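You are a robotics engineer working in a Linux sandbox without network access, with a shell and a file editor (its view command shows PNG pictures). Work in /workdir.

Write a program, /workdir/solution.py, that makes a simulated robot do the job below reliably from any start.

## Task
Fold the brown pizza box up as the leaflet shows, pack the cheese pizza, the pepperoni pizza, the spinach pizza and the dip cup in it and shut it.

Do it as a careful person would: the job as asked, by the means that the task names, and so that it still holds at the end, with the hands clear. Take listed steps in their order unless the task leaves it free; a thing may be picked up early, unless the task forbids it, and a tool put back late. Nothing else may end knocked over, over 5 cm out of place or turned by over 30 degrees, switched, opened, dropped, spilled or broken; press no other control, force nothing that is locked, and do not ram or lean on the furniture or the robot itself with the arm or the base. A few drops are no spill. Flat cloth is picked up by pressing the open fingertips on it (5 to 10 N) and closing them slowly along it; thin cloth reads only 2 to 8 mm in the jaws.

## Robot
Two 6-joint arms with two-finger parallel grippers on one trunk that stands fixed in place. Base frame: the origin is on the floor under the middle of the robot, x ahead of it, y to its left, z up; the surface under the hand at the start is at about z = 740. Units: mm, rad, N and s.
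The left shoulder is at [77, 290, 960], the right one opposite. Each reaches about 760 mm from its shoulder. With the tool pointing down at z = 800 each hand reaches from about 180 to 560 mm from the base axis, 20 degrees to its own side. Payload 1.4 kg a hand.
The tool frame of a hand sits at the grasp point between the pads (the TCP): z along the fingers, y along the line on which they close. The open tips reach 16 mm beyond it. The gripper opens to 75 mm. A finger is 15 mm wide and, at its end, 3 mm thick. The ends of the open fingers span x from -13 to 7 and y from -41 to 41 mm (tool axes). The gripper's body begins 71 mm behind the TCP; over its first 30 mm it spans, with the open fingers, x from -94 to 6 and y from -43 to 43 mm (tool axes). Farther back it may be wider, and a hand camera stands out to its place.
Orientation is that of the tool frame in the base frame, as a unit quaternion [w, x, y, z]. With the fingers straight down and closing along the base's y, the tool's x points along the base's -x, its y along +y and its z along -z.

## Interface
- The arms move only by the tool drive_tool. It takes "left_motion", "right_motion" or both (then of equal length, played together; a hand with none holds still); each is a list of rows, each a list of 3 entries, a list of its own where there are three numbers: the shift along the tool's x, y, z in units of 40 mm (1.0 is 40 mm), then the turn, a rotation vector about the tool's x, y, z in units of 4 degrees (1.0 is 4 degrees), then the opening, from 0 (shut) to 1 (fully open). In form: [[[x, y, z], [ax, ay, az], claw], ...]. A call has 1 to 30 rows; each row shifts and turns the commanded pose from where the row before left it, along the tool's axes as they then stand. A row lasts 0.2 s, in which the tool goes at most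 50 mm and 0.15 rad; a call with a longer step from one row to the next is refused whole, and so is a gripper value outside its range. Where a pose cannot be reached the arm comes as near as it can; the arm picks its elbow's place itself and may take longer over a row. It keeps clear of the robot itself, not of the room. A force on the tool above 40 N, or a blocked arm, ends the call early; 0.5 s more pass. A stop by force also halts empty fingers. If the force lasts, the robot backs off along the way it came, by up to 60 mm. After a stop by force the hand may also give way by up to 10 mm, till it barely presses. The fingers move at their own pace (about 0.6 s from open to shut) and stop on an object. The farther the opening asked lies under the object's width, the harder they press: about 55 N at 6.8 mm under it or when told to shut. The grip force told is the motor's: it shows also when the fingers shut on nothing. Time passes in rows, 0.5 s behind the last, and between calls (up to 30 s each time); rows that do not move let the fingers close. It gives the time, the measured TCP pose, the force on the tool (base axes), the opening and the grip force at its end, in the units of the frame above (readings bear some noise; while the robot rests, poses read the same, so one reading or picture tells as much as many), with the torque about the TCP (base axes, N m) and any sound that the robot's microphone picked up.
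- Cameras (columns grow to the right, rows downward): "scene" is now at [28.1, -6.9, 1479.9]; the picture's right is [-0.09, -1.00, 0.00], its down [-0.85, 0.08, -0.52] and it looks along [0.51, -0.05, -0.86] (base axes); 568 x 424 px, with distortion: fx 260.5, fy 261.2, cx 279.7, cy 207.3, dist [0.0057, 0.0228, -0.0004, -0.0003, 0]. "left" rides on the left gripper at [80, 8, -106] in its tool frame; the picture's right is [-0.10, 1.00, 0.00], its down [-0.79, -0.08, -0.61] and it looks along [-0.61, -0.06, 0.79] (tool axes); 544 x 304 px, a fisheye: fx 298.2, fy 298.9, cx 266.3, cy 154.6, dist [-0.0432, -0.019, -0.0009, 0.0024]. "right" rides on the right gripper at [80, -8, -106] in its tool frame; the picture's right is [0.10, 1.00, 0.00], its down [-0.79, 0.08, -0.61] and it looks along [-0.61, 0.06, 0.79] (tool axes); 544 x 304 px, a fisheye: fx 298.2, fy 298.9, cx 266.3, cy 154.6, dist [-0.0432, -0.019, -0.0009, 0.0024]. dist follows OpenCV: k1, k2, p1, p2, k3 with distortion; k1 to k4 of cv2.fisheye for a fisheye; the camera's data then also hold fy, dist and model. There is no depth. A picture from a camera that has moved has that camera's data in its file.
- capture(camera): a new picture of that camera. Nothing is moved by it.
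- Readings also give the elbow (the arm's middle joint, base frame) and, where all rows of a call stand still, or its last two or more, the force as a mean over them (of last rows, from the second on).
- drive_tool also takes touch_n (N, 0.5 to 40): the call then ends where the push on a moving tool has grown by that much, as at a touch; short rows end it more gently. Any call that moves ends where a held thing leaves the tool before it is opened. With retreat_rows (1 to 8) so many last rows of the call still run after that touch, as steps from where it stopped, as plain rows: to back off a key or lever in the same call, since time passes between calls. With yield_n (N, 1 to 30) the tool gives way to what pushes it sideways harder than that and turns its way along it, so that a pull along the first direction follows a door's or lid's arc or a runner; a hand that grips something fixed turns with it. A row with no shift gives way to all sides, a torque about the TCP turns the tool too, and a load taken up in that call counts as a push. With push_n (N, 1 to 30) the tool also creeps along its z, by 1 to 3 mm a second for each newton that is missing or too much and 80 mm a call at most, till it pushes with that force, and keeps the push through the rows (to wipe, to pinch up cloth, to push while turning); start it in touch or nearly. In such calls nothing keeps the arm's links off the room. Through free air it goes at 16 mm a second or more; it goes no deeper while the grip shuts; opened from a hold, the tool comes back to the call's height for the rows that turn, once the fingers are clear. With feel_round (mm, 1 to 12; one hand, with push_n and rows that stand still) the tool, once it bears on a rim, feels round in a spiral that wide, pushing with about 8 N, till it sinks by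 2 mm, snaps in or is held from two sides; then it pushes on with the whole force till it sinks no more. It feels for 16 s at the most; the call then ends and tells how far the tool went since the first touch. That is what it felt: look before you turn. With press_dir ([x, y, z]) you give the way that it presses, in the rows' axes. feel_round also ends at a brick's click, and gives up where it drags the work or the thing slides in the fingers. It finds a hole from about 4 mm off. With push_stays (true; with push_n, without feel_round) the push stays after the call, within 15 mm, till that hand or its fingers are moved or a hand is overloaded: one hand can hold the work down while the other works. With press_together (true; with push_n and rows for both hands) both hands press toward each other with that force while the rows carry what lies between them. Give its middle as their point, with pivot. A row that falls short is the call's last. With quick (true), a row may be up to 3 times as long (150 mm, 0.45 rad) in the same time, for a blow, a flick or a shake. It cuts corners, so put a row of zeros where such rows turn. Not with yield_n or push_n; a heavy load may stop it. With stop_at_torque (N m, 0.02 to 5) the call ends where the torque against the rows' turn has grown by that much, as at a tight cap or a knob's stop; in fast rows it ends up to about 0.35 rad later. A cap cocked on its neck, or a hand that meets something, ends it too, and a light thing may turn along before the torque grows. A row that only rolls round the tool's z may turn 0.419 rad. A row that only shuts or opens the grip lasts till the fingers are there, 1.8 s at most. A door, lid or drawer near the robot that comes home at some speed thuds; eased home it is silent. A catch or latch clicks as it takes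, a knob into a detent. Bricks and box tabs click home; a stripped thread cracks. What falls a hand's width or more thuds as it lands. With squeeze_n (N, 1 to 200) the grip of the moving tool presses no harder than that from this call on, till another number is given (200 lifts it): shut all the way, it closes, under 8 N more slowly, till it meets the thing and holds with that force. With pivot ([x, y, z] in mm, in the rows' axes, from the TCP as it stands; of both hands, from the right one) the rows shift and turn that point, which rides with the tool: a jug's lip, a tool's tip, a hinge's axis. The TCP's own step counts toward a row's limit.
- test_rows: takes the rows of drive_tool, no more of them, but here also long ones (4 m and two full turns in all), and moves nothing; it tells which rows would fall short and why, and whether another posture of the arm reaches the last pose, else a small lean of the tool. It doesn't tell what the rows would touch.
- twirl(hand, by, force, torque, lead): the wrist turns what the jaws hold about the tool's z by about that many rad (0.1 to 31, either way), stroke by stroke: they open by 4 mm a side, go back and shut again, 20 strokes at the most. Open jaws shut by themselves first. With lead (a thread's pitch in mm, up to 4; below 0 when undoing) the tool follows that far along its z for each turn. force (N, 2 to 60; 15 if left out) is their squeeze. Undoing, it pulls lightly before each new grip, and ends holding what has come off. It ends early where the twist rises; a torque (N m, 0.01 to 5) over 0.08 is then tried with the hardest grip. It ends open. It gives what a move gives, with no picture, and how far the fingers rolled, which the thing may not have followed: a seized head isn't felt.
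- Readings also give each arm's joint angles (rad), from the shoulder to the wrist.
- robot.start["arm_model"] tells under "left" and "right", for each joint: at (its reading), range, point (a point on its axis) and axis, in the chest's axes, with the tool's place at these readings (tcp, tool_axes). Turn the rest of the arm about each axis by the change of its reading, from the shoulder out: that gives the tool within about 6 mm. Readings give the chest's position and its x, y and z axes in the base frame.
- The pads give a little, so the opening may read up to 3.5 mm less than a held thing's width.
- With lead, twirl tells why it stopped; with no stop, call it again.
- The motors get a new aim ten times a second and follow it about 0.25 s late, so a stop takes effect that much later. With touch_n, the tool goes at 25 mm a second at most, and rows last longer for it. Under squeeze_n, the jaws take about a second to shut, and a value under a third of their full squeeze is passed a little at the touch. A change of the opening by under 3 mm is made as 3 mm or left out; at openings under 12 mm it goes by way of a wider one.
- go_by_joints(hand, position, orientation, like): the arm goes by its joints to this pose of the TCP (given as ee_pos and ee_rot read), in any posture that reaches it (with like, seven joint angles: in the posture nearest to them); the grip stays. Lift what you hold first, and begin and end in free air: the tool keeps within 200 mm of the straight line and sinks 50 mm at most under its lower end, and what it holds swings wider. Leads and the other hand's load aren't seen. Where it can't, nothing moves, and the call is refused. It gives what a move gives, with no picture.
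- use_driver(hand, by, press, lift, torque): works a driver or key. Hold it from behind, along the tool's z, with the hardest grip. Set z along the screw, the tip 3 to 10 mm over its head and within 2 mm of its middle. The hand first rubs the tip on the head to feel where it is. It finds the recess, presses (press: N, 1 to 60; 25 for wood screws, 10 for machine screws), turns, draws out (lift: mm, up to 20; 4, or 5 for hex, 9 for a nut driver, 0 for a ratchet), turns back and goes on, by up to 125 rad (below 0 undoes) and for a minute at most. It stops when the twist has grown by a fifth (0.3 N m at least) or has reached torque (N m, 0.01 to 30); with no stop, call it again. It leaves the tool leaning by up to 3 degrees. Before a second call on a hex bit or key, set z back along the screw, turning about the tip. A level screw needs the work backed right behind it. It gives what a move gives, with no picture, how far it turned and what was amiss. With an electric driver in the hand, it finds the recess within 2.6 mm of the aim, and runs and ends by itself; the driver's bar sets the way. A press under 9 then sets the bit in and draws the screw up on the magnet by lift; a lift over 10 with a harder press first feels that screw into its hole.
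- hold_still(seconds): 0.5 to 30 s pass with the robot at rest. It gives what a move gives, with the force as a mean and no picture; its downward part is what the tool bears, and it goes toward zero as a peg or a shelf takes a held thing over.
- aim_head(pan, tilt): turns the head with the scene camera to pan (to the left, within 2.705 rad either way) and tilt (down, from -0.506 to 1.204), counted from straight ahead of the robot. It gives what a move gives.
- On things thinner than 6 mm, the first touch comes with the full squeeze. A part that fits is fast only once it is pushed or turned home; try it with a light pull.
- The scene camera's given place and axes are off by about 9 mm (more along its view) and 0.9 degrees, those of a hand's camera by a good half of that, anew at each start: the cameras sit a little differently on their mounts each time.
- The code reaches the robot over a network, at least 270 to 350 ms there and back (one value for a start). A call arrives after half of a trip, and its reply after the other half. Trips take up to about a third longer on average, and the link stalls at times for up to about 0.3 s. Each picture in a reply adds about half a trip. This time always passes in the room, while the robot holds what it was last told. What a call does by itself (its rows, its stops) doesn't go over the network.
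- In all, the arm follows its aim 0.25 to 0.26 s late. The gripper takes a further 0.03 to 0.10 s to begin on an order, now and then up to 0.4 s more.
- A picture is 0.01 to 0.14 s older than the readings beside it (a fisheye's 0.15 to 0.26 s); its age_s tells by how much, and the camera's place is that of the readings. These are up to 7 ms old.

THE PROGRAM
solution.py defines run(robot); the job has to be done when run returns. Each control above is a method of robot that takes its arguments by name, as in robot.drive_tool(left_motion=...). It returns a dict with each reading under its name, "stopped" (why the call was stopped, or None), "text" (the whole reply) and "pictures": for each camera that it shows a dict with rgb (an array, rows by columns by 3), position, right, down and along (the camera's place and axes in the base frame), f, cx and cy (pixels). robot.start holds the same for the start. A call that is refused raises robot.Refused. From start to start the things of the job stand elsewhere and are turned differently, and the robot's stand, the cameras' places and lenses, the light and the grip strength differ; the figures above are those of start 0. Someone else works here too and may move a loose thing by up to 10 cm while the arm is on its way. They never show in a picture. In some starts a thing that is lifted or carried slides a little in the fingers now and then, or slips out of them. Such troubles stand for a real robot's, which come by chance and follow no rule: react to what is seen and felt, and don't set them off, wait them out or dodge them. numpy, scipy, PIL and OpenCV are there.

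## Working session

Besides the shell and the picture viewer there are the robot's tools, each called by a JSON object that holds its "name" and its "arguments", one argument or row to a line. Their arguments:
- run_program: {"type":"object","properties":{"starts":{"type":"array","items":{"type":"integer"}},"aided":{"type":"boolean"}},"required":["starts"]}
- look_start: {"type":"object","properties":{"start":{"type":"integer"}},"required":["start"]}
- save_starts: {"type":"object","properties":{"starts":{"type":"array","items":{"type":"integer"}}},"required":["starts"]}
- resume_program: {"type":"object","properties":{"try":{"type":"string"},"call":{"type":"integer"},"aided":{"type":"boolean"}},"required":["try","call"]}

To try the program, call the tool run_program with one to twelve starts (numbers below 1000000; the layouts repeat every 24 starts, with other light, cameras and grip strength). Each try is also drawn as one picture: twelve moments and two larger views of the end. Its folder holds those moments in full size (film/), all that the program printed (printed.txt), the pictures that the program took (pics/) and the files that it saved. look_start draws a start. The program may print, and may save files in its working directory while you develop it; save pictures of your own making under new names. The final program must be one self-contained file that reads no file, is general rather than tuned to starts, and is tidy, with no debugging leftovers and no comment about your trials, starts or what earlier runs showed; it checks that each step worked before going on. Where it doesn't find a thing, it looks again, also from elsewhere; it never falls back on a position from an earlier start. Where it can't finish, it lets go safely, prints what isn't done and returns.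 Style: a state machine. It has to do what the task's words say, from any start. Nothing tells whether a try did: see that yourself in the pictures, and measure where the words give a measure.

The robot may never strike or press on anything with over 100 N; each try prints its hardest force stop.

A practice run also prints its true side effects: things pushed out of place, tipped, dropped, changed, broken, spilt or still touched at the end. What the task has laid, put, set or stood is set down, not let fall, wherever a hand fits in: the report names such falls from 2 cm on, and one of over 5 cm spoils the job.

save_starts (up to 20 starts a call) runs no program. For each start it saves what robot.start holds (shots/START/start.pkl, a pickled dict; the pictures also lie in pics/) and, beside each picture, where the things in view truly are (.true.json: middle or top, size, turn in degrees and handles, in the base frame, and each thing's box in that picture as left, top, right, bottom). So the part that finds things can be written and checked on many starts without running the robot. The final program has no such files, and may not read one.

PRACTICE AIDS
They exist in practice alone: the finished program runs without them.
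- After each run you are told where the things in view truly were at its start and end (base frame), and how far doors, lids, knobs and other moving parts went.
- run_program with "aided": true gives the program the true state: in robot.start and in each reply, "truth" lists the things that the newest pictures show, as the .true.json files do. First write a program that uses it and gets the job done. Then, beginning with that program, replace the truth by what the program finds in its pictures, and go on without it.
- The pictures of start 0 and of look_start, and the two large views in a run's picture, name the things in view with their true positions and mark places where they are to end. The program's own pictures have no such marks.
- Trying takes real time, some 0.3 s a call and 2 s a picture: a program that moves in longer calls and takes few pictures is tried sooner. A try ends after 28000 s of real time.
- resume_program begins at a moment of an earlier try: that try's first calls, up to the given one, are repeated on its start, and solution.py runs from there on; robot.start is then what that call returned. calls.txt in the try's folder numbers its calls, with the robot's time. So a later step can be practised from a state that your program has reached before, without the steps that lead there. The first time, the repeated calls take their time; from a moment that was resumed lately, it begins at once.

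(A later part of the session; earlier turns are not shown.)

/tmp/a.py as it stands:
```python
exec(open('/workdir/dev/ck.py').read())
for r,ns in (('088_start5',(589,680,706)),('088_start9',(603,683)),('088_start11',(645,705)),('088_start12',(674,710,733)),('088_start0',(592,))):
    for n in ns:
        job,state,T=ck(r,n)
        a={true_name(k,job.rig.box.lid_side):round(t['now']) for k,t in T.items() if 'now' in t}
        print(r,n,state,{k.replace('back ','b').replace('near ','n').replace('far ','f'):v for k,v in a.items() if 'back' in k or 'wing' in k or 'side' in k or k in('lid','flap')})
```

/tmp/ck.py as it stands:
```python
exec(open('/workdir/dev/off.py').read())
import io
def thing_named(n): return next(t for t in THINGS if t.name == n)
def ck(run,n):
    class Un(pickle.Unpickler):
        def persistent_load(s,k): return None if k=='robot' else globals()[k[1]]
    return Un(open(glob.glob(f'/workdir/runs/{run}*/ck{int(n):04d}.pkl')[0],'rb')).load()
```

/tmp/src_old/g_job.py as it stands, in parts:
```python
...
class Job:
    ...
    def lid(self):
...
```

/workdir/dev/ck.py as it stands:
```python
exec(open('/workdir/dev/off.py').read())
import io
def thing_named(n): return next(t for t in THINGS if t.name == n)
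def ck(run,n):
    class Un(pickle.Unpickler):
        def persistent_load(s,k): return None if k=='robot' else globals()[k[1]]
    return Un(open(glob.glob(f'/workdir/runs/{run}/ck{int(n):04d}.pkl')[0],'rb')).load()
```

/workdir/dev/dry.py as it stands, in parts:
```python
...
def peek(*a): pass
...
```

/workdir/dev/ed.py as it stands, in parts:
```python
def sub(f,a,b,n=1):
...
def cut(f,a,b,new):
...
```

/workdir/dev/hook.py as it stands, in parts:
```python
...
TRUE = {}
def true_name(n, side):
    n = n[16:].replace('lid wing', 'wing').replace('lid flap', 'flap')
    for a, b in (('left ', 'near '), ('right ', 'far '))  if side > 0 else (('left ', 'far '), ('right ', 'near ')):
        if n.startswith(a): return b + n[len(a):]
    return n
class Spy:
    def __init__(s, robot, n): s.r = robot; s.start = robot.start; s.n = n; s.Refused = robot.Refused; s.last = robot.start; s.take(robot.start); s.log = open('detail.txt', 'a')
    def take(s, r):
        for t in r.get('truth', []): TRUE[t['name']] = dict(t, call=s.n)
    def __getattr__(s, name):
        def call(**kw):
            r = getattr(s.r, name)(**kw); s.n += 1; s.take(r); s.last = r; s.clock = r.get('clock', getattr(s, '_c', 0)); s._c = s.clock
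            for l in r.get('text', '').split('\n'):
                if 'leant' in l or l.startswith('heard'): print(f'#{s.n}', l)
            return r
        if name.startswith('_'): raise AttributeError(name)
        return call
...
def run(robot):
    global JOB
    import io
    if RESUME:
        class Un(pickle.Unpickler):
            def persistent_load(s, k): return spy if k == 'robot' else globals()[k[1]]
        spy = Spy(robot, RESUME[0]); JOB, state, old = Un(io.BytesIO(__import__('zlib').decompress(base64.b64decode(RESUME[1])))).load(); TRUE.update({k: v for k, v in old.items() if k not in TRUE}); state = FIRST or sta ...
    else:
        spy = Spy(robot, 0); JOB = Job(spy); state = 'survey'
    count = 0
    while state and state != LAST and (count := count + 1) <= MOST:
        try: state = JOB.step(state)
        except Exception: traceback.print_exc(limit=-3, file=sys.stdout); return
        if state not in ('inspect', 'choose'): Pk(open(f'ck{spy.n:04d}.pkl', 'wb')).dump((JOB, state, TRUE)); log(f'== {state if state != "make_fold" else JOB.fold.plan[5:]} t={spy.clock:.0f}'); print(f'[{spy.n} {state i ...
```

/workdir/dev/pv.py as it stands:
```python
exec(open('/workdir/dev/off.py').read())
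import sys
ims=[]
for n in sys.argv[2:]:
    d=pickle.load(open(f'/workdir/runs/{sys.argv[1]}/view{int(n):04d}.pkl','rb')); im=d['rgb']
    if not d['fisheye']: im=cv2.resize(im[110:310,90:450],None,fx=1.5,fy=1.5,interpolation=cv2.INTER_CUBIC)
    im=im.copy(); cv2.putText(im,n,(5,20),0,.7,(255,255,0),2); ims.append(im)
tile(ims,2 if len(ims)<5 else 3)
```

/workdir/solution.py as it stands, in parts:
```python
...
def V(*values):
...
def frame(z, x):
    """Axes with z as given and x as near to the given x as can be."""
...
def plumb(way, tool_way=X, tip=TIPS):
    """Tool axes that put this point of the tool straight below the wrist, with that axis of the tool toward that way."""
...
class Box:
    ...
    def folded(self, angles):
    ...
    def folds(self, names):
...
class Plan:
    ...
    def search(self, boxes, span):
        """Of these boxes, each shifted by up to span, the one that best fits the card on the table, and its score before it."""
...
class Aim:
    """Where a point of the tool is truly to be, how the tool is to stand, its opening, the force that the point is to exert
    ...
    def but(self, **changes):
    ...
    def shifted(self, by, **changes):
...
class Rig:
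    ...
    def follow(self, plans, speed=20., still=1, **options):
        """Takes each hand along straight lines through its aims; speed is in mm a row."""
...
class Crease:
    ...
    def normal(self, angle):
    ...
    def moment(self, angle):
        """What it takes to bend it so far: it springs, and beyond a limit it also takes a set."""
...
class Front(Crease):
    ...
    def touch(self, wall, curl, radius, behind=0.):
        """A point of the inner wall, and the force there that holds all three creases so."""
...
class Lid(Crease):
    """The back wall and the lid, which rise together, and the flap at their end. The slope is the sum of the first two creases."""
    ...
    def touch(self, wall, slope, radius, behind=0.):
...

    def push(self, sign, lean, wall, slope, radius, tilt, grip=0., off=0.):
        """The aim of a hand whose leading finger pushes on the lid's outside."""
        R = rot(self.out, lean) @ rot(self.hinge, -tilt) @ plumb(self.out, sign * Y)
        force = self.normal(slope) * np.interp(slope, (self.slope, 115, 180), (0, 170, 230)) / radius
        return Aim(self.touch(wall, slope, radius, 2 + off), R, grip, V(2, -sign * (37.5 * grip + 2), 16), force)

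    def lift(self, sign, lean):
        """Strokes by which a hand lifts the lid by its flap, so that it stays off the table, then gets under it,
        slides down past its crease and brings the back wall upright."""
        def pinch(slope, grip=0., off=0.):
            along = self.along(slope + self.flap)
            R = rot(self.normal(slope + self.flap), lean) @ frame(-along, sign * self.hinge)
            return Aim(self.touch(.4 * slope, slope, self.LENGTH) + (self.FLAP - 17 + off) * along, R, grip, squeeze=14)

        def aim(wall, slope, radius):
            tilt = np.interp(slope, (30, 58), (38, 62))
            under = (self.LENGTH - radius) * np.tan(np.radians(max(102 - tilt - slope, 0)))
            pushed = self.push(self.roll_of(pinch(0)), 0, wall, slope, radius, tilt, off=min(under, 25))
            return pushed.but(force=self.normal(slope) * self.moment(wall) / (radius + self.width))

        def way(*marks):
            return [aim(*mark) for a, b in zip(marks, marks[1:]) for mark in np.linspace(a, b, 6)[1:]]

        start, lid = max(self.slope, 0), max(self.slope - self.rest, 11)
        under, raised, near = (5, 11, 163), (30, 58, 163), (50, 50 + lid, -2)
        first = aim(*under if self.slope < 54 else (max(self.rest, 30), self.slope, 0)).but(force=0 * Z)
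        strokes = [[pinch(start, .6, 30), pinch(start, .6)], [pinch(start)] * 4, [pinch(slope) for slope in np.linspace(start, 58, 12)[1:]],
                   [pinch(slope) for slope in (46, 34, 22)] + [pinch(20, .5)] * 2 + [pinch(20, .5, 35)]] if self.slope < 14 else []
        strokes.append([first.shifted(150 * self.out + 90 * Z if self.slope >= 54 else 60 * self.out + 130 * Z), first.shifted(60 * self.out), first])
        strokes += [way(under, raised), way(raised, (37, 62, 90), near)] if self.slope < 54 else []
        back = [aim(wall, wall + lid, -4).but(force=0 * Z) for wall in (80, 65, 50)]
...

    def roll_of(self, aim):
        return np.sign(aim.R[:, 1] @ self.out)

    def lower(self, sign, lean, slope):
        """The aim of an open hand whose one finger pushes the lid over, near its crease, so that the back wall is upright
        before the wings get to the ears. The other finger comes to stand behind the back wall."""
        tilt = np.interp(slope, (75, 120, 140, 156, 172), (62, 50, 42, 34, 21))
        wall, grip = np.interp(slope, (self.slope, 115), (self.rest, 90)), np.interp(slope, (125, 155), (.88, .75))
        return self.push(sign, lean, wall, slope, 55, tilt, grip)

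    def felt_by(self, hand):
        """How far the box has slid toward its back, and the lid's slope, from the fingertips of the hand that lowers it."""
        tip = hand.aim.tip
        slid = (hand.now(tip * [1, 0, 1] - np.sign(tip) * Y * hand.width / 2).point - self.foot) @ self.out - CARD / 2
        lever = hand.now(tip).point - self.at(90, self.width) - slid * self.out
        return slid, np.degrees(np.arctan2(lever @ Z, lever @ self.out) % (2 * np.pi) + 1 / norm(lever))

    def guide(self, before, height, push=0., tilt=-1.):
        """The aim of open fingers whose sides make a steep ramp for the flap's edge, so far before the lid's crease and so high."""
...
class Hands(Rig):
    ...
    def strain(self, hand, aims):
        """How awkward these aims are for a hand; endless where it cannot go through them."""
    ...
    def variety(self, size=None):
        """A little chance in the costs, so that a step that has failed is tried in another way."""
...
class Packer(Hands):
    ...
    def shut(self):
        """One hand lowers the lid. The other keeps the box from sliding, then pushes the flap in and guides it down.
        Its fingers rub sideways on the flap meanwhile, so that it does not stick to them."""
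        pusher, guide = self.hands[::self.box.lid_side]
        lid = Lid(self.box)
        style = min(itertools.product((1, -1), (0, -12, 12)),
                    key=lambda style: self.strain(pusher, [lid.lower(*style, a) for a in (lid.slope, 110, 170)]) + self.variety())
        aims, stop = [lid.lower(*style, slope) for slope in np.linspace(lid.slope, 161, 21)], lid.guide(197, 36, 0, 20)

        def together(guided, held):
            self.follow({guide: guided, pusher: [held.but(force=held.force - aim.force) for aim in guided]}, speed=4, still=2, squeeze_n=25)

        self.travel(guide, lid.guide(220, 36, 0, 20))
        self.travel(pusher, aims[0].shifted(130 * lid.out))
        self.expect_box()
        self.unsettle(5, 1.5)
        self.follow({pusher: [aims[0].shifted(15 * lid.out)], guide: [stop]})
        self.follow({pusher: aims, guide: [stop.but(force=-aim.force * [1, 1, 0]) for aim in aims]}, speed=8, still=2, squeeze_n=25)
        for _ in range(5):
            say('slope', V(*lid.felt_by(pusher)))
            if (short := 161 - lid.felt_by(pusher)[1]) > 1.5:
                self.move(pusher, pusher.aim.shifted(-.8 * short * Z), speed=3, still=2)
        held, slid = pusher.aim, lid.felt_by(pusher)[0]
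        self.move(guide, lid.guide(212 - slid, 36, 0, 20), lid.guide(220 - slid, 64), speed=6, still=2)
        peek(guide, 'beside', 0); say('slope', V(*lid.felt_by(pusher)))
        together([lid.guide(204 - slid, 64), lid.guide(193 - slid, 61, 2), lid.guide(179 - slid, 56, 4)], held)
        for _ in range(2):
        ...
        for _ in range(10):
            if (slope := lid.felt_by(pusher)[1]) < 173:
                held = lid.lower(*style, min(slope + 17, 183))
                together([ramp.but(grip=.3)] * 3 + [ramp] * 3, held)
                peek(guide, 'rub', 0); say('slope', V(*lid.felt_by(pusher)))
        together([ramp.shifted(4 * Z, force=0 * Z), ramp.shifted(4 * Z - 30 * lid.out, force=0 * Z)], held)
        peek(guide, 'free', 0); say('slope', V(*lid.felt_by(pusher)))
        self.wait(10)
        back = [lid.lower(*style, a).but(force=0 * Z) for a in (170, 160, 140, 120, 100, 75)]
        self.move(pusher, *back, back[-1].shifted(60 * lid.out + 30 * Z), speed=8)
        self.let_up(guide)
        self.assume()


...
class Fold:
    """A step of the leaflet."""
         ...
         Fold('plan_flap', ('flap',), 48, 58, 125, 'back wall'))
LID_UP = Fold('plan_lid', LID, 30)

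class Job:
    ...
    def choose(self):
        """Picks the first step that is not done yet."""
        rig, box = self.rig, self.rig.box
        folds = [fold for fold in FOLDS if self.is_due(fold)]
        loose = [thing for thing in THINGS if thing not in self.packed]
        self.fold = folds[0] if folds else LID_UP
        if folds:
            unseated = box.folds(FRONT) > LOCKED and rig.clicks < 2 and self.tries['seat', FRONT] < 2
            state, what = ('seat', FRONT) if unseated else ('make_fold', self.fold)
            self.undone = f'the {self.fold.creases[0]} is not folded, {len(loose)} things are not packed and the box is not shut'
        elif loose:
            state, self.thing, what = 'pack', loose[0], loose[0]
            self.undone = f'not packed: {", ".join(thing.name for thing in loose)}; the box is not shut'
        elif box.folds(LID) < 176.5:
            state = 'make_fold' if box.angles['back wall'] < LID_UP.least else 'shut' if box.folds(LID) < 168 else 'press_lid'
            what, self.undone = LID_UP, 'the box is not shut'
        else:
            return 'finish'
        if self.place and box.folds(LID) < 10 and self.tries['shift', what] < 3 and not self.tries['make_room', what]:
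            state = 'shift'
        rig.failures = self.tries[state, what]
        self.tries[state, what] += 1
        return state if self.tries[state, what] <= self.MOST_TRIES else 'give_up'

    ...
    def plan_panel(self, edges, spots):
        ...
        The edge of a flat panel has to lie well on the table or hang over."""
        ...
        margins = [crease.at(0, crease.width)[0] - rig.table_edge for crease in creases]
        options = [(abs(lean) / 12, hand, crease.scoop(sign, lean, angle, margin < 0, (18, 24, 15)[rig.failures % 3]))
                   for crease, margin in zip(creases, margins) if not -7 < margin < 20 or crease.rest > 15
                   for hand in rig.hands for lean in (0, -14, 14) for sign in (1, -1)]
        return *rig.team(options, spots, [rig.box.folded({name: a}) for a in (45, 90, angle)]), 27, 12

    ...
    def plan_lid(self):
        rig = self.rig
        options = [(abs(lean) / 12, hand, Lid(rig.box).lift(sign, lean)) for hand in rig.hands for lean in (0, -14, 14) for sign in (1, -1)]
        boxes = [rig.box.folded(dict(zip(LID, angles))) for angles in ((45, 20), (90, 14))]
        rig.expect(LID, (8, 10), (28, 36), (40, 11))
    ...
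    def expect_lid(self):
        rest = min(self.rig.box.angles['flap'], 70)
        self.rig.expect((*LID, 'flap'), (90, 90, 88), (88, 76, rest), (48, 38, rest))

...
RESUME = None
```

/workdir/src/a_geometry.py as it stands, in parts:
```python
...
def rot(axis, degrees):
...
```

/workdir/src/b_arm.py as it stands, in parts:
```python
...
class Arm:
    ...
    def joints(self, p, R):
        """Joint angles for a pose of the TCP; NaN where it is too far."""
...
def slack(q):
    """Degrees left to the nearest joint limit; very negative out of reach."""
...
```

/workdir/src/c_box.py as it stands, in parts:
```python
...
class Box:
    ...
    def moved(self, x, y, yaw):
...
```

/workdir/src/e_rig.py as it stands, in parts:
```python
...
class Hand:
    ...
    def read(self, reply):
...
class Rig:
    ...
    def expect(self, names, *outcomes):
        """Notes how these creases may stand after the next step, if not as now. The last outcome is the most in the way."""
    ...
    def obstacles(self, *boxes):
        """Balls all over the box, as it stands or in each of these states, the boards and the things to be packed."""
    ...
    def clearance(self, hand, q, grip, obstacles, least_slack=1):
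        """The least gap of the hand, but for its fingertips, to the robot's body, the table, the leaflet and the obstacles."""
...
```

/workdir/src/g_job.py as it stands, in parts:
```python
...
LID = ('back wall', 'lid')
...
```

```bash
cd /workdir; cat dev/off.py; python3 - <<'E'
import re
s=open('/workdir/dev/ck.py').read()
if 'true_name' not in s:
    h=open('/workdir/dev/hook.py').read()
    s+=h[h.index('def true_name'):h.index('class Spy')]
    s+='''def angles(job,T): return {true_name(k,job.rig.box.lid_side):round(t['now']) for k,t in T.items() if 'now' in t}\n'''
    open('/workdir/dev/ck.py','w').write(s)
E
python3 /tmp/a.py; python3 dev/pv.py 088_start5 $(ls runs/088_start5 | grep -o "view0\(69[0-9]\|70[0-6]\)" | cut -c6-) 
```

```text
import json, glob, pickle, time, os
from PIL import Image
for f in sorted(glob.glob('/workdir/src/[a-z]_*.py')): exec(open(f).read())
np.set_printoptions(precision=1, suppress=True, linewidth=200)
def loadpic(f):
    d=json.load(open(f.replace('.png','.json'))); d['rgb']=np.array(Image.open(f).convert('RGB')); return d
def start(s): return pickle.load(open(f'/workdir/shots/{s}/start.pkl','rb'))
def truth(s):
    th={}
    for c in ['scene','left','right']:
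        for t in json.load(open(f'/workdir/shots/{s}/pics/000_{c}.true.json'))['things']: th[t['name']]=t
    return th
def truebox(t):
    y=t['yaw']; return Box(*t['centre'][:2],y,1) if abs(y)<90 else Box(*t['centre'][:2],y%360-180,-1)
def draw(v,box,sc=2):
    im=cv2.resize(v.rgb,None,fx=sc,fy=sc,interpolation=cv2.INTER_CUBIC); idx,pt,n,backed=v.outline(box); uv=v.project(pt)
    for p,k in zip(uv,backed): cv2.circle(im,(int((p[0]+.5)*sc),int((p[1]+.5)*sc)),1,(0,255,255) if k else (255,0,255),-1)
    return im
def tile(ims,cols,f='/tmp/m.png'):
    ims=list(ims); h=max(i.shape[0] for i in ims); w=max(i.shape[1] for i in ims); W=np.zeros((h*((len(ims)+cols-1)//cols),w*cols,3),np.uint8)
    for k,i in enumerate(ims): W[k//cols*h:k//cols*h+i.shape[0],k%cols*w:k%cols*w+i.shape[1]]=i
    Image.fromarray(W).save(f)
088_start5 589 make_fold {'nside': 91, 'nwing': 103, 'nbear': 86, 'lid': 0, 'bwall': 0, 'flap': 70, 'fside': 90, 'fwing': 103, 'fbear': 77}
088_start5 680 shut {'nside': 91, 'nwing': 103, 'nbear': 87, 'lid': 38, 'bwall': 37, 'flap': 68, 'fside': 89, 'fwing': 103, 'fbear': 85}
088_start5 706 shut {'nside': 91, 'nwing': 103, 'nbear': 88, 'lid': 50, 'bwall': 51, 'flap': 68, 'fside': 89, 'fwing': 103, 'fbear': 86}
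088_start9 603 make_fold {'nwing': 103, 'lid': 0, 'nbear': 90, 'bwall': 0, 'flap': 70, 'nside': 91, 'fwing': 104, 'fside': 90, 'fbear': 76}
088_start9 683 shut {'nwing': 103, 'lid': 52, 'nbear': 93, 'bwall': 35, 'flap': 69, 'nside': 91, 'fwing': 103, 'fside': 89, 'fbear': 90}
088_start11 645 make_fold {'flap': 68, 'nwing': 104, 'lid': 0, 'bwall': 0, 'fbear': 76, 'fwing': 102, 'nbear': 88, 'fside': 90, 'nside': 90}
088_start11 705 shut {'flap': 66, 'nwing': 103, 'lid': 40, 'bwall': 35, 'fbear': 84, 'fwing': 102, 'nbear': 88, 'fside': 89, 'nside': 90}
088_start12 674 make_fold {'flap': 66, 'fwing': 104, 'lid': 0, 'nwing': 104, 'fside': 91, 'fbear': 78, 'bwall': 0, 'nside': 89, 'nbear': 90}
088_start12 710 shut {'flap': 66, 'fwing': 103, 'lid': 42, 'nwing': 103, 'fside': 89, 'fbear': 84, 'bwall': 35, 'nside': 89, 'nbear': 88}
088_start12 733 shut {'flap': 66, 'fwing': 103, 'lid': 46, 'nwing': 103, 'fside': 92, 'fbear': 88, 'bwall': 47, 'nside': 92, 'nbear': 89}
088_start0 592 shut {'nwing': 103, 'nbear': 88, 'lid': 11, 'bwall': 42, 'nside': 91, 'flap': 66, 'fwing': 103, 'fbear': 86, 'fside': 90}
```

View /tmp/m.png

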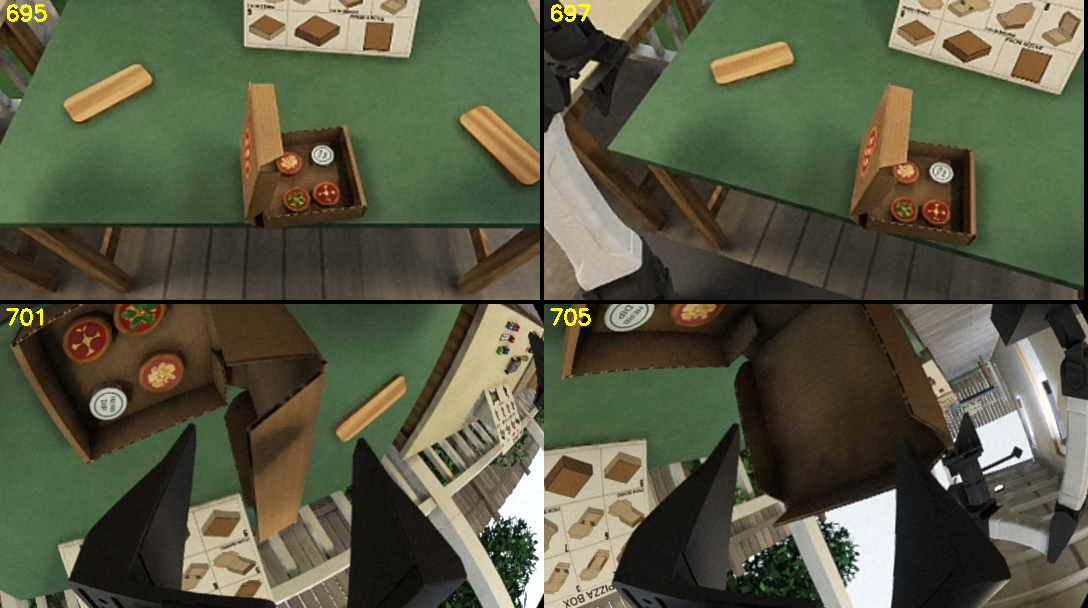

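```bash
cd /workdir; cat src/b_arm.py | sed -n 1,60p; cat > /tmp/a.py <<'E'
exec(open('/workdir/dev/ck.py').read())
say=lambda *a:None
job,state,T=ck('088_start5',680); rig=job.rig
for x,y in ((400,-84),(424,-84),(460,-84),(424,-40),(424,-130)):
  rig.box=rig.box.moved(x,y,0); lid=Lid(rig.box); hand=rig.hands[0]
  for sign in (1,-1):
    row=[]
    for lean in (-36,-24,-12,0,12,24,36):
        s=[]
        for wall,slope,tilt in ((41,52,62),(65,82,72),(90,113,72),(90,140,47),(90,172,21)):
            a=lid.push(sign,0,wall,slope,55,tilt,.9); R=rot(a.R[:,1]*sign,lean)@a.R
            q=hand.joints(a.point,R,a.tip); s.append(min(slack(q),99)); 
            c=rig.clearance(hand,q[None],.9,rig.obstacles(None))[0]; s[-1]=min(s[-1],c+5)
        row.append(f'{lean}:{min(s):.0f}@{np.argmin(s)}')
    print(x,y,sign,*row)
E
python3 /tmp/a.py
```

```text
# ---------------------------------------------------------------- the arms' geometry

WRIST = V(-44, 0, -166)                          # where the last two joint axes meet, in tool axes
TIPS = V(2, 0, 16)                               # the end of the shut fingers
PADS = V(1, 0, 10)                               # the middle of what they hold
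STIFFNESS = V(290, 400, 260, 20, 18, 8)          # of the joints, N m / rad
LOWEST = np.radians([-150, -88, 22, -88, -88, -118])
HIGHEST = np.radians([150, 118, 175, 88, 88, 118])


class Arm:
    """Closed-form kinematics of one arm. Joints: swing, shoulder, elbow, wrist pitch, wrist tilt, roll (rad); all take arrays."""
    UPPER, FORE, DROP, BEND = 264., 252.2, 74., np.radians(13.77)

    def __init__(self, side):
        self.side = side
        self.base = V(60, 300 * side, 960)

    def links(self, q):
        """Axes of the upper arm, forearm, wrist link and tool, and the places of shoulder, elbow, wrist pitch, wrist and TCP."""
        q = np.moveaxis(np.asarray(q, float), -1, 0)
        swing = spin(Z, q[0])
        upper, fore, drop = (swing @ spin(Y, a) for a in (q[1], q[1] + q[2] - self.BEND, q[1] + q[2] + q[3]))
        tool = drop @ spin(X, q[4]) @ spin(Z, q[5])
        shoulder = self.base + 20 * swing[..., 0]
        elbow = shoulder + self.UPPER * upper[..., 2]
        pitch = elbow + self.FORE * fore[..., 2]
        wrist = pitch + self.DROP * drop[..., 2]
        return (upper, fore, drop, tool), (shoulder, elbow, pitch, wrist, wrist - tool @ WRIST)

    def pose(self, q):
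        axes, places = self.links(q)
        return places[4], axes[3]

    def joints(self, p, R):
        """Joint angles for a pose of the TCP; NaN where it is too far."""
        w = p + R @ WRIST - self.base
        swing = np.arctan2(w[..., 1], w[..., 0])
        M = spin(Z, -swing) @ R
        pitch = np.arctan2(M[..., 0, 2], M[..., 2, 2]) % (2 * np.pi)
        out, up = np.hypot(w[..., 0], w[..., 1]) - 20 - self.DROP * np.sin(pitch), w[..., 2] - self.DROP * np.cos(pitch)
        c = (out ** 2 + up ** 2 - self.UPPER ** 2 - self.FORE ** 2) / (2 * self.UPPER * self.FORE)
        bend = np.arccos(np.where(abs(c) <= 1, c, np.nan))
        shoulder = np.arctan2(out, up) - np.arctan2(self.FORE * np.sin(bend), self.UPPER + self.FORE * np.cos(bend))
        elbow = bend + self.BEND
        return np.stack([swing, shoulder, elbow, pitch - shoulder - elbow, -np.arcsin(np.clip(M[..., 1, 2], -1, 1)),
                         np.arctan2(M[..., 1, 0], M[..., 1, 1])], -1)

    def jacobian(self, q, point):
        """How a point of the tool moves (mm) and how the tool turns (rad) for each rad of each joint."""
        (upper, _, drop, tool), (shoulder, elbow, pitch, wrist, _) = self.links(q)
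        axes = np.array([Z, upper[:, 1], upper[:, 1], upper[:, 1], drop[:, 0], tool[:, 2]])
        return np.r_[np.cross(axes, point - np.array([self.base, shoulder, elbow, pitch, wrist, wrist])).T, axes.T]

    def balls(self, q, grip, table):
        """Centres and radii of the balls in a table like GUARD."""
        (_, fore, drop, tool), (_, _, pitch, wrist, tcp) = self.links(q)
        link = np.tile(table[:, 0].astype(int), 2)
400 -84 1 -36:-994@0 -24:-994@1 -12:12@2 0:22@0 12:20@1 24:16@1 36:8@4
400 -84 -1 -36:-994@0 -24:-994@0 -12:-994@0 0:-994@0 12:-994@0 24:-994@0 36:-999@2
424 -84 1 -36:-994@0 -24:-994@1 -12:17@2 0:22@2 12:20@1 24:16@1 36:-999@4
424 -84 -1 -36:-994@0 -24:-994@0 -12:-994@0 0:-994@0 12:-994@0 24:-999@4 36:-999@0
460 -84 1 -36:-994@1 -24:9@1 -12:19@2 0:21@2 12:19@1 24:-994@4 36:-999@0
460 -84 -1 -36:-994@0 -24:-994@0 -12:-994@0 0:-994@0 12:-994@0 24:-999@0 36:-999@0
424 -40 1 -36:-994@0 -24:1@1 -12:18@2 0:22@0 12:17@1 24:16@2 36:-994@0
424 -40 -1 -36:-994@0 -24:-994@0 -12:-994@0 0:-994@0 12:-994@0 24:-994@0 36:-999@0
424 -130 1 -36:-994@0 -24:3@1 -12:17@1 0:20@2 12:17@2 24:15@4 36:-999@4
424 -130 -1 -36:-994@0 -24:-994@0 -12:-994@0 0:-994@0 12:-994@0 24:-999@4 36:-999@0
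```

```bash
cd /workdir; for s in 0 5 9 11 12; do echo "-- $s"; awk '/== lid/{f=1} f' runs/088_start$s/detail.txt | grep "==\| fit scene\| place " | cut -c1-70 | head -9 | tr '\n' '|'; echo; done; sed -n 224,236p src/f_hands.py
```

```text
-- 0
#524 == lid t=1505|#524 == make_room t=1505|#524 == shift t=1505|#541 fit scene 0.97 [397.5 -75.3   0.2] err [ 5.5 -1.3  0.2]|#541 place [395. -84. 740.] 0 8 286.0 644.0 {'chee': [356.0, -34.0, 74|#541 == lid t=1546|#541 == make_room t=1546|#541 == shift t=1546|#558 fit scene 0.97 [396.5 -55.5   0. ] err [ 4.5 -2.5  0. ]|
-- 5
#566 == lid t=1689|#566 == make_room t=1689|#566 == shift t=1689|#589 fit scene 0.99 [424.3 -19.6  -0.1] err [-5.7 -2.6 -0.1]|#589 place [424. -84. 740.] 0 33 322.0 768.0 {'chee': [465.0, 21.0, 74|#589 == lid t=1743|#617 fit scene 1.00 [426.3 -26.9   0.2] err [-3.7 -2.9  0.2]|#617 place [428. -84. 740.] 0 36 326.0 772.0 {'chee': [467.0, 14.0, 74|#625 == lid t=1883|
-- 9
#560 == lid t=1628|#560 == make_room t=1628|#560 == shift t=1628|#581 fit scene 0.99 [434.1 -48.5   0.2] err [-2.9 -0.5  0.2]|#581 place [428. -84. 740.] 0 25 326.0 724.0 {'chee': [393.0, -8.0, 74|#581 == lid t=1677|#581 == make_room t=1677|#581 == shift t=1677|#603 fit scene 0.99 [430.8 -31.6  -0.2] err [-2.2 -0.6 -0.2]|
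-- 11
#625 == lid t=1845|#625 == make_room t=1845|#625 == shift t=1845|#645 fit scene 0.98 [377.5 -66.8   0.6] err [-9.5 -1.8 -0.4]|#645 place [395. -84. 740.] 0 29 270.0 600.0 {'pepp': [397.0, -39.0, 7|#645 == lid t=1893|#673 fit scene 0.98 [378.6 -75.7   0.6] err [-8.4 -2.7 -0.4]|#673 place [395. -84. 740.] 0 24 270.0 604.0 {'pepp': [398.0, -48.0, 7|#681 == lid t=2033|
-- 12
#654 == lid t=1867|#654 == make_room t=1867|#654 == shift t=1867|#674 fit scene 1.00 [398.  -60.4   0.1] err [-2.  -3.4  0.1]|#674 place [395. -84. 740.] 0 15 278.0 680.0 {'chee': [439.0, -19.0, 7|#674 == lid t=1912|#702 fit scene 1.00 [397.9 -65.4  -0. ] err [-2.1 -3.4 -0. ]|#702 place [395. -84. 740.] 0 12 278.0 680.0 {'chee': [439.0, -24.0, 7|#710 == shut t=2051|
    def stances(self, hand, points, costs, obstacles, avoid=None, limit=50., grip=0.):
        """The cost and the aim of the best way for the fingertips to stand on one of the points, clear of the obstacles
        and of the other arm's balls to avoid. Open fingers both stand."""
        level = abs(self.AXES[:, 2, 1]) * grip < .01
        R, tilts = self.AXES[level], self.TILTS[level]
        q = hand.joints(points[:, None], R, TIPS).reshape(-1, 6)
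        cost = (costs[:, None] + (tilts / 30) ** 2 + 1.5 * (tilts > 40)).ravel() + np.maximum(22 - slack(q), 0) / 8
        order = np.argsort(cost)[:(slack(q) > 6).sum()]
        best = limit, None
        for part in np.array_split(order, len(order) // 200 + 1):
            if not len(part) or cost[part[0]] > best[0]:
                break
            gaps = self.clearance(hand, q[part], grip, obstacles) + 2
```

```bash
cd /workdir; cat > /tmp/a.py <<'E'
exec(open('/workdir/dev/ck.py').read())
say=lambda *a:None
for r,n in (('088_start5',566),('088_start0',524),('088_start9',560)):
  job,state,T=ck(r,n); rig=job.rig; print(r,rig.box.centre,rig.box.angles['flap'])
  rig.expect(LID, (8, 10), (28, 36), (40, 11))
  for hand in rig.hands:
   for sign in (1,-1):
    for lean in (0,-14,14):
      parts=Lid(rig.box).lift(sign,lean)
      st=[rig.strain(hand,p[::2] ) for p in parts]
      if hand.name=='left' and sum(np.isfinite(st))>4: print(hand.name,sign,lean,np.round(st,1), [round(min(slack(hand.joints(a.point,a.R,a.tip)) for a in p)) for p in parts])
E
python3 /tmp/a.py
```

```text
088_start5 [436.5 -84.  740. ] 72.88896567857164
left -1 0 [0.  0.  inf inf 0.4 0.  0.  0.9 1.1] [41, 46, -999, -7, 41, 29, 29, 38, 26]
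left -1 -14 [0.3 0.  inf inf 0.4 0.  0.  0.9 1.1] [18, 22, -999, -999, 41, 29, 29, 38, 26]
left -1 14 [0.  0.  inf 0.5 0.4 0.  0.  0.9 1.1] [63, 63, -10, 16, 41, 29, 29, 38, 26]
088_start0 [401.6 -87.9 740. ] 65.63550149055362
left -1 0 [0.  0.  inf inf 0.7 0.  0.  0.9 1.1] [40, 45, -27, 1, 38, 28, 28, 37, 25]
left -1 -14 [0.3 0.  inf inf 0.7 0.  0.  0.9 1.1] [18, 23, -999, -22, 38, 28, 28, 37, 25]
left -1 14 [0.  0.  inf 0.  0.7 0.  0.  0.9 1.1] [56, 56, -1, 20, 38, 28, 28, 37, 25]
088_start9 [433.5 -87.3 740. ] 71.52243665552447
left -1 0 [0.  0.  inf inf 0.4 0.  0.  0.9 1.1] [41, 47, -999, -6, 42, 31, 32, 40, 28]
left -1 -14 [0.2 0.  inf inf 0.4 0.  0.  0.9 1.1] [19, 23, -999, -999, 42, 31, 32, 40, 28]
left -1 14 [0.  0.  inf 0.4 0.4 0.  0.  0.9 1.1] [62, 62, -9, 17, 42, 31, 32, 40, 28]
```

```bash
cd /workdir; sed -n '/^def fold_to_fit/,/^class Plan/p' src/d_vision.py; sed -n '/def outline/,/def register/p' src/d_vision.py | head -70; grep -h " got " runs/088_start*/detail.txt | wc -l; for s in 0 2 5 6 8 9 11 12 14; do echo -n "$s: "; awk '/== lid/{f=1} f' runs/088_start$s/detail.txt | grep " got " | sed 's/got //' | tr '\n' ';'; echo; done; ls dev
```

```text
def fold_to_fit(views, guesses, names, spreads=(25, 12, 6, 3, 1.5)):
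    """The box, bred from the guesses by changing the named creases, that best explains the views."""
    chance, moving = np.random.default_rng(0), guesses[0].carried(names)
    angles = np.array([[box.angles[name] for name in names] for box in guesses])
    least, most = np.array([Box.range_of(name) for name in names]).T
    least, most = np.maximum(least, angles.min(0) - 35), np.minimum(most, angles.max(0) + 30)
    masks = [view.unclaimed(guesses[-1], moving) for view in views]

    def rated(tried):
        box = guesses[0].folded(dict(zip(names, tried)))
        odd = np.minimum(abs(tried - angles) / 6, 4).sum(1).min() + 100 * (box.rim[0][:, 2].min() < TABLE - 3)
        return sum(view.match(box, moving, mask) * (1 if view.fisheye else .5) for view, mask in zip(views, masks)) - odd, tried, box

    pool = [rated(tried) for tried in angles]
    for spread in spreads:
        for parent in itertools.islice(itertools.cycle(pool[:]), 24 * len(names) + 8):
            turns = chance.normal(0, spread, len(names)) * (chance.random(len(names)) < 1.7 / len(names))
            pool.append(rated(np.clip(parent[1] + turns, least, most)))
        pool = sorted(pool, key=lambda entry: -entry[0])[:4]
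    return pool[0][2]


class Plan:
    def outline(self, box, wanted=True):
        """Of the wanted border points, those in view: their indices, where the card's colour ends, outward normals in the picture,
        and whether card lies behind them. A cut face in view is dark, so the colour ends short of it."""
        index = np.flatnonzero(wanted & self.shows(box.rim[0]))
        point, along, out, normal = (part[index] for part in box.rim)
        ray = unit(point - self.p)
        away = unit(np.cross(along, ray))
        away *= np.sign((away * out).sum(1))[:, None]
        face = np.sign((away * normal).sum(1)) * np.where(box.CUT[index] & ((out * ray).sum(1) < 0), -.5, 1)
        point = point + normal * face[:, None] * CARD / 2
        uv = self.project(point)
        across = unit(self.project(point + along) - uv)[:, ::-1] * [1, -1]
        across *= np.sign((across * (self.project(point + away) - uv)).sum(1))[:, None]
        before, *behind = box.hits(self.p, point + V(0, 1.5, 5)[:, None, None] * away, box.OWNER[index])
        seen = (before > .985) & (abs((along * ray).sum(1)) < .95) & (sample(self.hidden, uv) == 0)
        return index[seen], point[seen], across[seen], np.isfinite(behind).any(0)[seen]

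    def unclaimed(self, box, moving):
        """The pixels that are away from the cut edges that stay."""
        mask = np.ones(self.card.shape, np.float32)
        for u, v in self.project(self.outline(box, box.CUT & ~moving)[1]).round().astype(int):
            cv2.circle(mask, (u, v), 5 if self.fisheye else 1, 0, -1)
        return mask

    def match(self, box, moving, unclaimed):
        """How well the box explains the picture: by the card that it covers, and by the moving cut edges,
        which show as a row of flutes where they face the camera and else as a line."""
        point, _, out, _ = box.rim
        uv, mask = self.project(point), np.zeros(self.card.shape, np.uint8)
        for i in range(len(NAMES)):
            cv2.fillPoly(mask, [(uv[box.OWNER == i] * 8).round().astype(np.int32)], 1, shift=3)
        index, _, across, _ = self.outline(box, box.CUT & moving)
        fluted = (out * unit(self.p - point)).sum(1)[index, None] > .4
        u, v = np.moveaxis([across, np.where(fluted & self.fisheye, across[:, ::-1] * [1, -1], across)], -1, 0)
        sharp = np.sqrt(abs((sample(self.grain, uv[index]) * np.dstack([u * u, u * v, v * v])).sum(-1)))
        cell = norm(box.centre - self.p) / self.f[0] / 4
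        return self.card[mask > 0].sum() * cell ** 2 + (np.minimum(sharp / .08, 1.5) - .4).mean(0) @ sample(unclaimed, uv[index])

    def shows_undone(self, box, name):
        """Whether the picture is better explained with that crease all but flat."""
        moving = box.carried([name])
        mask = self.unclaimed(box, moving)
        return self.match(box.folded({name: 8}), moving, mask) > self.match(box, moving, mask) + 12

    def steps(self, uv, across, reach):
        """How far along each normal the step from card to table lies, whether there is one, and whether the ground would show one."""
        offsets = np.arange(-reach - 2, reach + 2.1, .5)
        line = uv[:, None] + across[:, None] * offsets[:, None]
        brown = np.mean([sample(self.brown, line + along * (across[:, None, ::-1] * [1, -1])) for along in (-2.5, 0, 2.5)], 0)
        offsets = offsets[4:-4]
        step = (brown[:, :-8] - brown[:, 8:]) * (sample(self.hidden, line[:, 4:-4]) == 0) * (brown[:, :-8] > 0)
        best = (step * (1 - .3 * (offsets / reach) ** 2)).argmax(1)
        top = step[np.arange(len(best)), best]
        weight = np.maximum(step - .6 * top[:, None], 0) * (abs(offsets - offsets[best][:, None]) < 3)
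        found = (top > .13) & (best > 0) & (best < len(offsets) - 1)
        return (weight * offsets).sum(1) / (weight.sum(1) + 1e-9), found, found | (abs(brown[:, -1]) > .13)

    def register(self, box, doubt, skip=(), reaches=(32, 20, 12, 7, 4, 3)):
187
0: #592 40/42 13/11;#627 87/87 92/92 64/87;
2: #701 40/41 13/12;#738 95/87 83/90 64/89;
5: #625 14/29 59/45;#647 28/29 45/45;#680 37/37 39/38;#706 49/51 53/50 71/68;#729 51/51 50/50 71/68;#752 53/52 50/51 74/71;#775 52/52 51/51 75/71;#798 52/51 49/50 73/71;
6: #728 0/32 44/-1;#749 29/32 3/-1;#779 36/39 4/0;#816 95/87 83/93 63/87;
8: #634 38/41 14/11;#669 86/87 91/92 102/87;
9: #639 25/27 51/50;#665 51/50 56/52;#683 41/35 45/52 91/69;#710 50/51 56/56 72/71;#735 54/54 58/58 75/71;#787 54/55 58/58 70/71;#811 53/53 57/57 70/70;
11: #681 29/30 43/41;#705 36/35 38/40;#728 49/51 53/50 70/67;#751 50/51 49/50 68/67;#774 53/52 49/51 72/67;#797 51/51 49/50 73/67;#820 51/52 51/51 70/67;
12: #710 37/35 40/42;#733 48/47 43/46 73/66;#768 88/88 89/94 67/86;
14: #588 41/41 7/7;#623 88/87 90/91 64/88;
D.npy
angles.py
arc.py
b.sh
base.py
bot.py
box.py
cam.py
ck.py
crop.py
d.sh
dry.py
e1.py
e10.py
e11.py
e2.py
e3.py
e4.py
e5.py
e6.py
e7.py
e8.py
e9.py
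e_pry.py
ed.py
ev.py
exp.py
fake.py
fitguard.py
fitpair.py
fitpair2.py
fitpair3.py
fitpair4.py
fitpair5.py
hook.py
ins.py
kin.py
kn.py
last.sh
lib0.py
lv.py
mk.sh
model.py
mont.py
off.py
p.sh
pry.py
pv.py
rm.py
sd.py
se.py
sg.py
sh.sh
tr.sh
v3.py
vv.py
vz.py
w.sh
x.sh
```

```bash
cd /workdir; cat dev/ins.py dev/ed.py; ls runs/08[5-8]*/insp* | wc -l; ls runs | sed 's/_start.*//' | uniq -c | tail -12 | tr '\n' ' '
```

```text
exec(open('/workdir/dev/off.py').read())
import sys,collections
def mkview(d):
    return View(dict(rgb=d['rgb'],position=d['p'],right=d['R'][:,0],down=d['R'][:,1],along=d['R'][:,2],f=d['f'][0],fy=d['f'][1],cx=d['c'][0],cy=d['c'][1],dist=d['dist'],model='fisheye' if d['fisheye'] else ''))
def load(f):
    d=pickle.load(open(f,'rb')); d['name']=f.split('runs/')[1].replace('_start',':').replace('/insp0',':').replace('.pkl',''); return d
def files(pat='0[7-9][0-9]'): return sorted(glob.glob(f'/workdir/runs/{pat}_start*/insp*.pkl'))
def by(n): r,s,k=n.split(':'); return load(f'/workdir/runs/{r}_start{s}/insp{int(k):04d}.pkl')
def kind(d): return d['creases'][0].replace('near ','').replace('far ','')
def tbox(d): return Box(*d['box']).folded({n:a for n,a in d['true'].items() if n in d['free']})
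if __name__=='__main__':
    R=collections.defaultdict(list)
    for f in files():
        d=load(f); T=d['true']; c=d['creases']
        if all(n in T for n in c): R[kind(d)].append((d['name'],[round(d['got'][n]) for n in c],[round(T[n]) for n in c],[round(v['share'],2) for v in d['views']]))
    for k,r in R.items():
        e=np.array([sum(x[1])-sum(x[2]) for x in r]); print(k,len(r),'sd',np.percentile(abs(e),[50,80]),[x for x,y in zip(r,e) if abs(y)>7])
def sub(f,a,b,n=1):
    s=open(f).read(); assert a in s,(f,a); open(f,'w').write(s.replace(a,b,n))
def cut(f,a,b,new):
    s=open(f).read(); i=s.index(a); j=s.index(b,i) if b else len(s); open(f,'w').write(s[:i]+new+s[j:])
P='/workdir/src/f_pack.py'
A,B,C,D,W,E,F,G=(f'/workdir/src/{n}.py' for n in 'a_geometry b_arm c_box d_vision d_wares e_rig f_hands g_job'.split())
310
      1 077       1 078       1 079       1 080       1 081       1 082       1 083       3 084       8 085       1 086       5 087      12 088 
```

```bash
cd /workdir; cat > /tmp/e.py <<'E'
exec(open('/workdir/dev/ed.py').read())
cut(F,"    def push(self, sign, lean, wall","    def roll_of",'''    def push(self, sign, lean, wall, slope, radius, tilt, grip=0., off=0.):
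        """The aim of a hand whose upper finger stands on the lid's outside."""
        R = rot(self.out, lean) @ rot(self.hinge, -tilt) @ plumb(self.out, sign * Y)
        return Aim(self.touch(wall, slope, radius, 2 + off), R, grip, V(2, -sign * (37.5 * grip + 2), 16))

    def lift(self, sign, lean):
        """Strokes by which a hand lifts the lid by its flap, so that it stays off the table, then gets under it, slides down toward
        its crease and brings the back wall upright. The finger then slides up again, so that its friction spares the lid's crease."""
        def pinch(slope, grip=0., off=0.):
            along = self.along(slope + self.flap)
            R = rot(self.normal(slope + self.flap), lean) @ frame(-along, sign * self.hinge)
            return Aim(self.touch(.4 * slope, slope, self.LENGTH) + (self.FLAP - 17 + off) * along, R, grip, squeeze=14)

        def aim(wall, slope, radius, bears=1):
            tilt = np.interp(slope, (30, 58), (38, 66))
            under = (self.LENGTH - radius) * np.tan(np.radians(max(102 - tilt - slope, 0)))
            pushed = self.push(self.roll_of(pinch(0)), 0, wall, slope, radius, tilt, off=min(under, 25))
            return pushed.but(force=bears * self.normal(slope) * self.moment(wall) / (radius + self.width))

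        def way(*marks):
            return [aim(*mark) for a, b in zip(marks, marks[1:]) for mark in np.linspace(a, b, 6)[1:]]

        start, under, raised, low = max(self.slope, 0), (5, 11, 163), (30, 58, 163), (32, 58, 44)
        first, back = aim(*under, 0), [aim(wall, wall + 20, 56, 0) for wall in (70, 50, 35)]
        strokes = [[pinch(start, .6, 30), pinch(start, .6)], [pinch(start)] * 4, [pinch(slope) for slope in np.linspace(start, 58, 12)[1:]],
                   [pinch(slope) for slope in (46, 34, 22)] + [pinch(20, .5)] * 2 + [pinch(20, .5, 35)]] if self.slope < 14 else []
        return [*strokes, [first.shifted(60 * self.out + 130 * Z), first.shifted(60 * self.out), first], way(under, raised), way(raised, low),
                way(low, (60, 84, 51), (88, 113, 58)), back + [back[-1].shifted(150 * self.out + 50 * Z)]]

''')
cut(F,"    def lower(self, sign","    def felt_by",'''    def lower(self, sign, lean, slope, wall=90):
        """The aim of an open hand whose lower finger keeps the back wall upright, so that the wings pass the ears,
        while its upper finger pushes the lid over."""
        tilt = np.interp(slope, (55, 80, 113, 122, 140, 156, 172), (62, 72, 72, 65, 49, 36, 24))
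        upper = np.interp(slope, (60, 110, 130, 180), (0, 1.3, 3.2, 4.2))
        lower = np.interp(wall, (60, 90), (0, 4)) * np.interp(slope, (113, 150), (1, 0))
        pushed = self.push(sign, lean, wall, slope, 55, tilt, np.interp(slope, (125, 155), (.92, .78)))
        return pushed.but(force=upper * self.normal(slope) - lower * self.out)

''')
cut(P,"        style = min(itertools","        def together",'''        way = [*np.linspace((max(lid.slope, 55), np.clip(lid.rest, 40, 60)), (113, 90), 10), *((slope, 90) for slope in range(116, 162, 3))]
        style = min(itertools.product((1, -1), (0, -12, 12)),
                    key=lambda style: self.strain(pusher, [lid.lower(*style, *mark) for mark in way[::4]]) + self.variety())
        aims, stop = [lid.lower(*style, *mark) for mark in way], lid.guide(197, 36, 0, 20)

''')
sub(P,'''        self.follow({pusher: aims, guide: [stop.but(force=-aim.force * [1, 1, 0]) for aim in aims]}, speed=8, still=2, squeeze_n=25)
''','''        for part in (aims[:10], aims[10:]):
            self.follow({pusher: part, guide: [stop.but(force=-aim.force * [1, 1, 0]) for aim in part]}, speed=8, still=2, squeeze_n=25)
            peek(guide, 'upright', 0)
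''')
sub(P,'''        back = [lid.lower(*style, a).but(force=0 * Z) for a in (170, 160, 140, 120, 100, 75)]
''','''        back = [lid.lower(*style, *mark).but(force=0 * Z) for mark in ((170, 90), *way[::-4])]
''')
sub(G,"for hand in rig.hands for lean in (0, -14, 14) for sign in (1, -1)]\n        boxes = [rig.box.folded(dict(zip(LID","for hand in rig.hands for lean in (0, -14, 14, -26, 26) for sign in (1, -1)]\n        boxes = [rig.box.folded(dict(zip(LID")
sub(G,"((45, 20), (90, 14))","((45, 20), (88, 20))")
sub(G,"rig.expect(LID, (8, 10), (28, 36), (40, 11))","rig.expect(LID, (8, 10), (30, 2), (30, 36), (40, 13))")
sub(G,"LID_UP = Fold('plan_lid', LID, 30)","LID_UP = Fold('plan_lid', LID, 40)")
sub(G,"box.angles['back wall'] < LID_UP.least","box.folds(LID) < LID_UP.least")
sub(G,"(88, 76, rest), (48, 38, rest))","(88, 76, rest), (50, 50, rest))")
sub(G,"(18, 24, 15)[rig.failures % 3]","(25, 29, 18)[rig.failures % 3]")
sub(D,'''< 1.7 / len(names))
''','''< 1.7 / len(names))
            turns[1:] -= turns[:-1] * (chance.random() < .35)
''')
E
python3 /tmp/e.py
cat > dev/b.sh <<'E'
#!/bin/bash
# b.sh [stop-before-state] [run-dir:call[:first-state] ...]
cd /workdir; cat src/[a-z]_*.py dev/hook.py ${EXP:+dev/$EXP.py} > solution.py
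python3 - "$@" >> solution.py <<'P'
import sys,base64,glob,os,zlib,re
print('MOST =',os.environ.get('MOST',999)); print('PEEK =',os.environ.get('PEEK',0)); print('CHEAT =',os.environ.get('CHEAT',0)); print('EXTRA =',os.environ.get('EXTRA',0))
a=sys.argv[1:] or ['']
print(f'LAST = {a[0]!r}; RESUMES = {{}}')
for r in a[1:]:
    run,n,first=(r.split(':')+[''])[:3]
    t=float(re.search(rf'^{n} ([\d.]+) s',open(f'/workdir/runs/{run}/calls.txt').read(),re.M)[1])
    print(f'RESUMES[{t}] = ({int(n)}, {base64.b64encode(zlib.compress(open(f"/workdir/runs/{run}/ck{int(n):04d}.pkl","rb").read()))!r}, {first!r})')
P
python3 -c "compile(open('/workdir/solution.py').read(),'s','exec')"
E
python3 - <<'E'
s=open('/workdir/dev/hook.py').read()
s=s.replace("    if RESUME:\n","    if RESUMES and robot.start['clock'] > 1:\n        RESUME = RESUMES[min(RESUMES, key=lambda t: abs(t - robot.start['clock']))]; FIRST = RESUME[2]\n")
open('/workdir/dev/hook.py','w').write(s)
E
cat > /tmp/a.py <<'E'
exec(open('/workdir/dev/ck.py').read())
say=print
for r,n in (('088_start5',566),('088_start0',524),('088_start9',560),('088_start11',625),('088_start12',654),('088_start2',666)):
  job,state,T=ck(r,n); rig=job.rig; print(r,rig.box.centre,end=' ')
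  try: job.plan_lid()
  except NoRoom: print('no room')
E
python3 /tmp/a.py; cat dev/dry.py | head -40
```

```text
088_start5 [436.5 -84.  740. ] team 5.6 left [ -0.  343.1  51.5] [0.44, -0.26, -0.86] holder [ -0. -12.   3.] [0.17, 0.42, -0.89]
088_start0 [401.6 -87.9 740. ] team 5.2 left [  0.  349.3  49.1] [0.44, -0.37, -0.82] holder [-8. -4.  3.] [-0.17, 0.52, -0.84]
088_start9 [433.5 -87.3 740. ] team 5.4 left [  0.  344.3  51.1] [0.44, -0.28, -0.85] holder [  0. -12.   3.] [0.17, 0.42, -0.89]
088_start11 [388.5 -76.9 740. ] team 5.3 left [ -0.  347.1  50.1] [0.45, -0.32, -0.83] holder [  0. -12.   3.] [-0.33, 0.57, -0.75]
088_start12 [389.9 -95.  740. ] team 5.4 left [  0.  348.5  49.5] [0.44, -0.35, -0.82] holder [0. 4. 3.] [0.25, 0.48, -0.84]
088_start2 [398.1 -80.4 740. ] team 4.9 left [ -0.  347.9  49.7] [0.44, -0.35, -0.83] holder [  0. -12.   3.] [-0.33, 0.57, -0.75]
# kinematic dry run of the whole job on a layout: dry.py start...
exec(open('/workdir/dev/off.py').read())
import sys, traceback, copy
cv2.setNumThreads(1)
if os.environ.get('UP'): exec(open('/workdir/src/g_job.py').read().replace("        elif loose:","        elif loose and box.folds(LID) > 35:"))
class Fake:
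    Refused=KeyError
    def __init__(s,n): s.n=0; s.t=0; s.start=start(n); s.guard=99
    def bind(s,job): s.job=job; s.pose={h.name:h.arm.pose(h.sent) for h in job.rig.hands}; s.grip={h.name:h.aim.grip for h in job.rig.hands}
    def reply(s):
        r={'stopped':None,'text':'','clock':s.t}
        for h in s.job.rig.hands:
            p,R=s.pose[h.name]; r[h.name+'_ee_pos']=p; r[h.name+'_ee_rot']=np.roll(Rotation.from_matrix(R).as_quat(),1); r[h.name+'_width']=max(75*s.grip[h.name],s.job.thing.width-1 if s.job.thing else 2.5)
            low=min((p+R@V(2,y*s.grip[h.name],16))[2] for y in (-37.5,37.5)); r[h.name+'_force']=[0,0,8 if low<742 else 0]
        return r
    def drive_tool(s,**k):
        s.n+=1; n=max(len(v) for a,v in k.items() if a.endswith('_motion')); s.t+=.2*n+.85
        for i in range(n):
            for h in HANDS:
                if h+'_motion' in k:
                    d,w,g=k[h+'_motion'][i]; p,R=s.pose[h]; assert norm(V(*d))*40<=50 and norm(np.radians(V(*w)*4))<=.15,(d,w)
                    s.pose[h]=(p+R@V(*d)*40,R@rotmat(np.radians(V(*w)*4))); s.grip[h]=g
            s.guard=min(s.guard,gap(*[h.balls(h.arm.joints(*s.pose[h.name]),s.grip[h.name],GUARD) for h in s.job.rig.hands]))
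        return s.reply()
    def hold_still(s,seconds): s.n+=1; s.t+=seconds; return s.reply()
    def go_by_joints(s,**k): s.n+=1; return s.reply()
LOUD=os.environ.get('LOUD')
def say(*a):
    global COST
    if a[0] in('team','transfer'): COST=a[1] if a[0]=='team' else f'({a[2]},{a[4]})'
    if LOUD: print('    ',*a)
def peek(*a): pass
truly=measured=peek
Rig.view=lambda s,h=None: None
Hand.now=(lambda old: lambda s,tip=TIPS,grip=None: s.aim.by_tip(tip).but(force=0*Z) if hasattr(s,'aim') else old(s,tip,grip))(Hand.now)
Rig.felt=Hands.expect_box=lambda *a: None
Hand.load=lambda s: s.aim.force
Hands.bear_down=lambda *a: None
Lid.felt_by=lambda s,h: (0,176)
def dry(n,first=None):
```

```bash
cd /workdir; PEEK=1 MOST=14 dev/b.sh "" 088_start5:566 088_start5:706 088_start12:654 088_start9:560 088_start9:683
```

```text
(no output)
```

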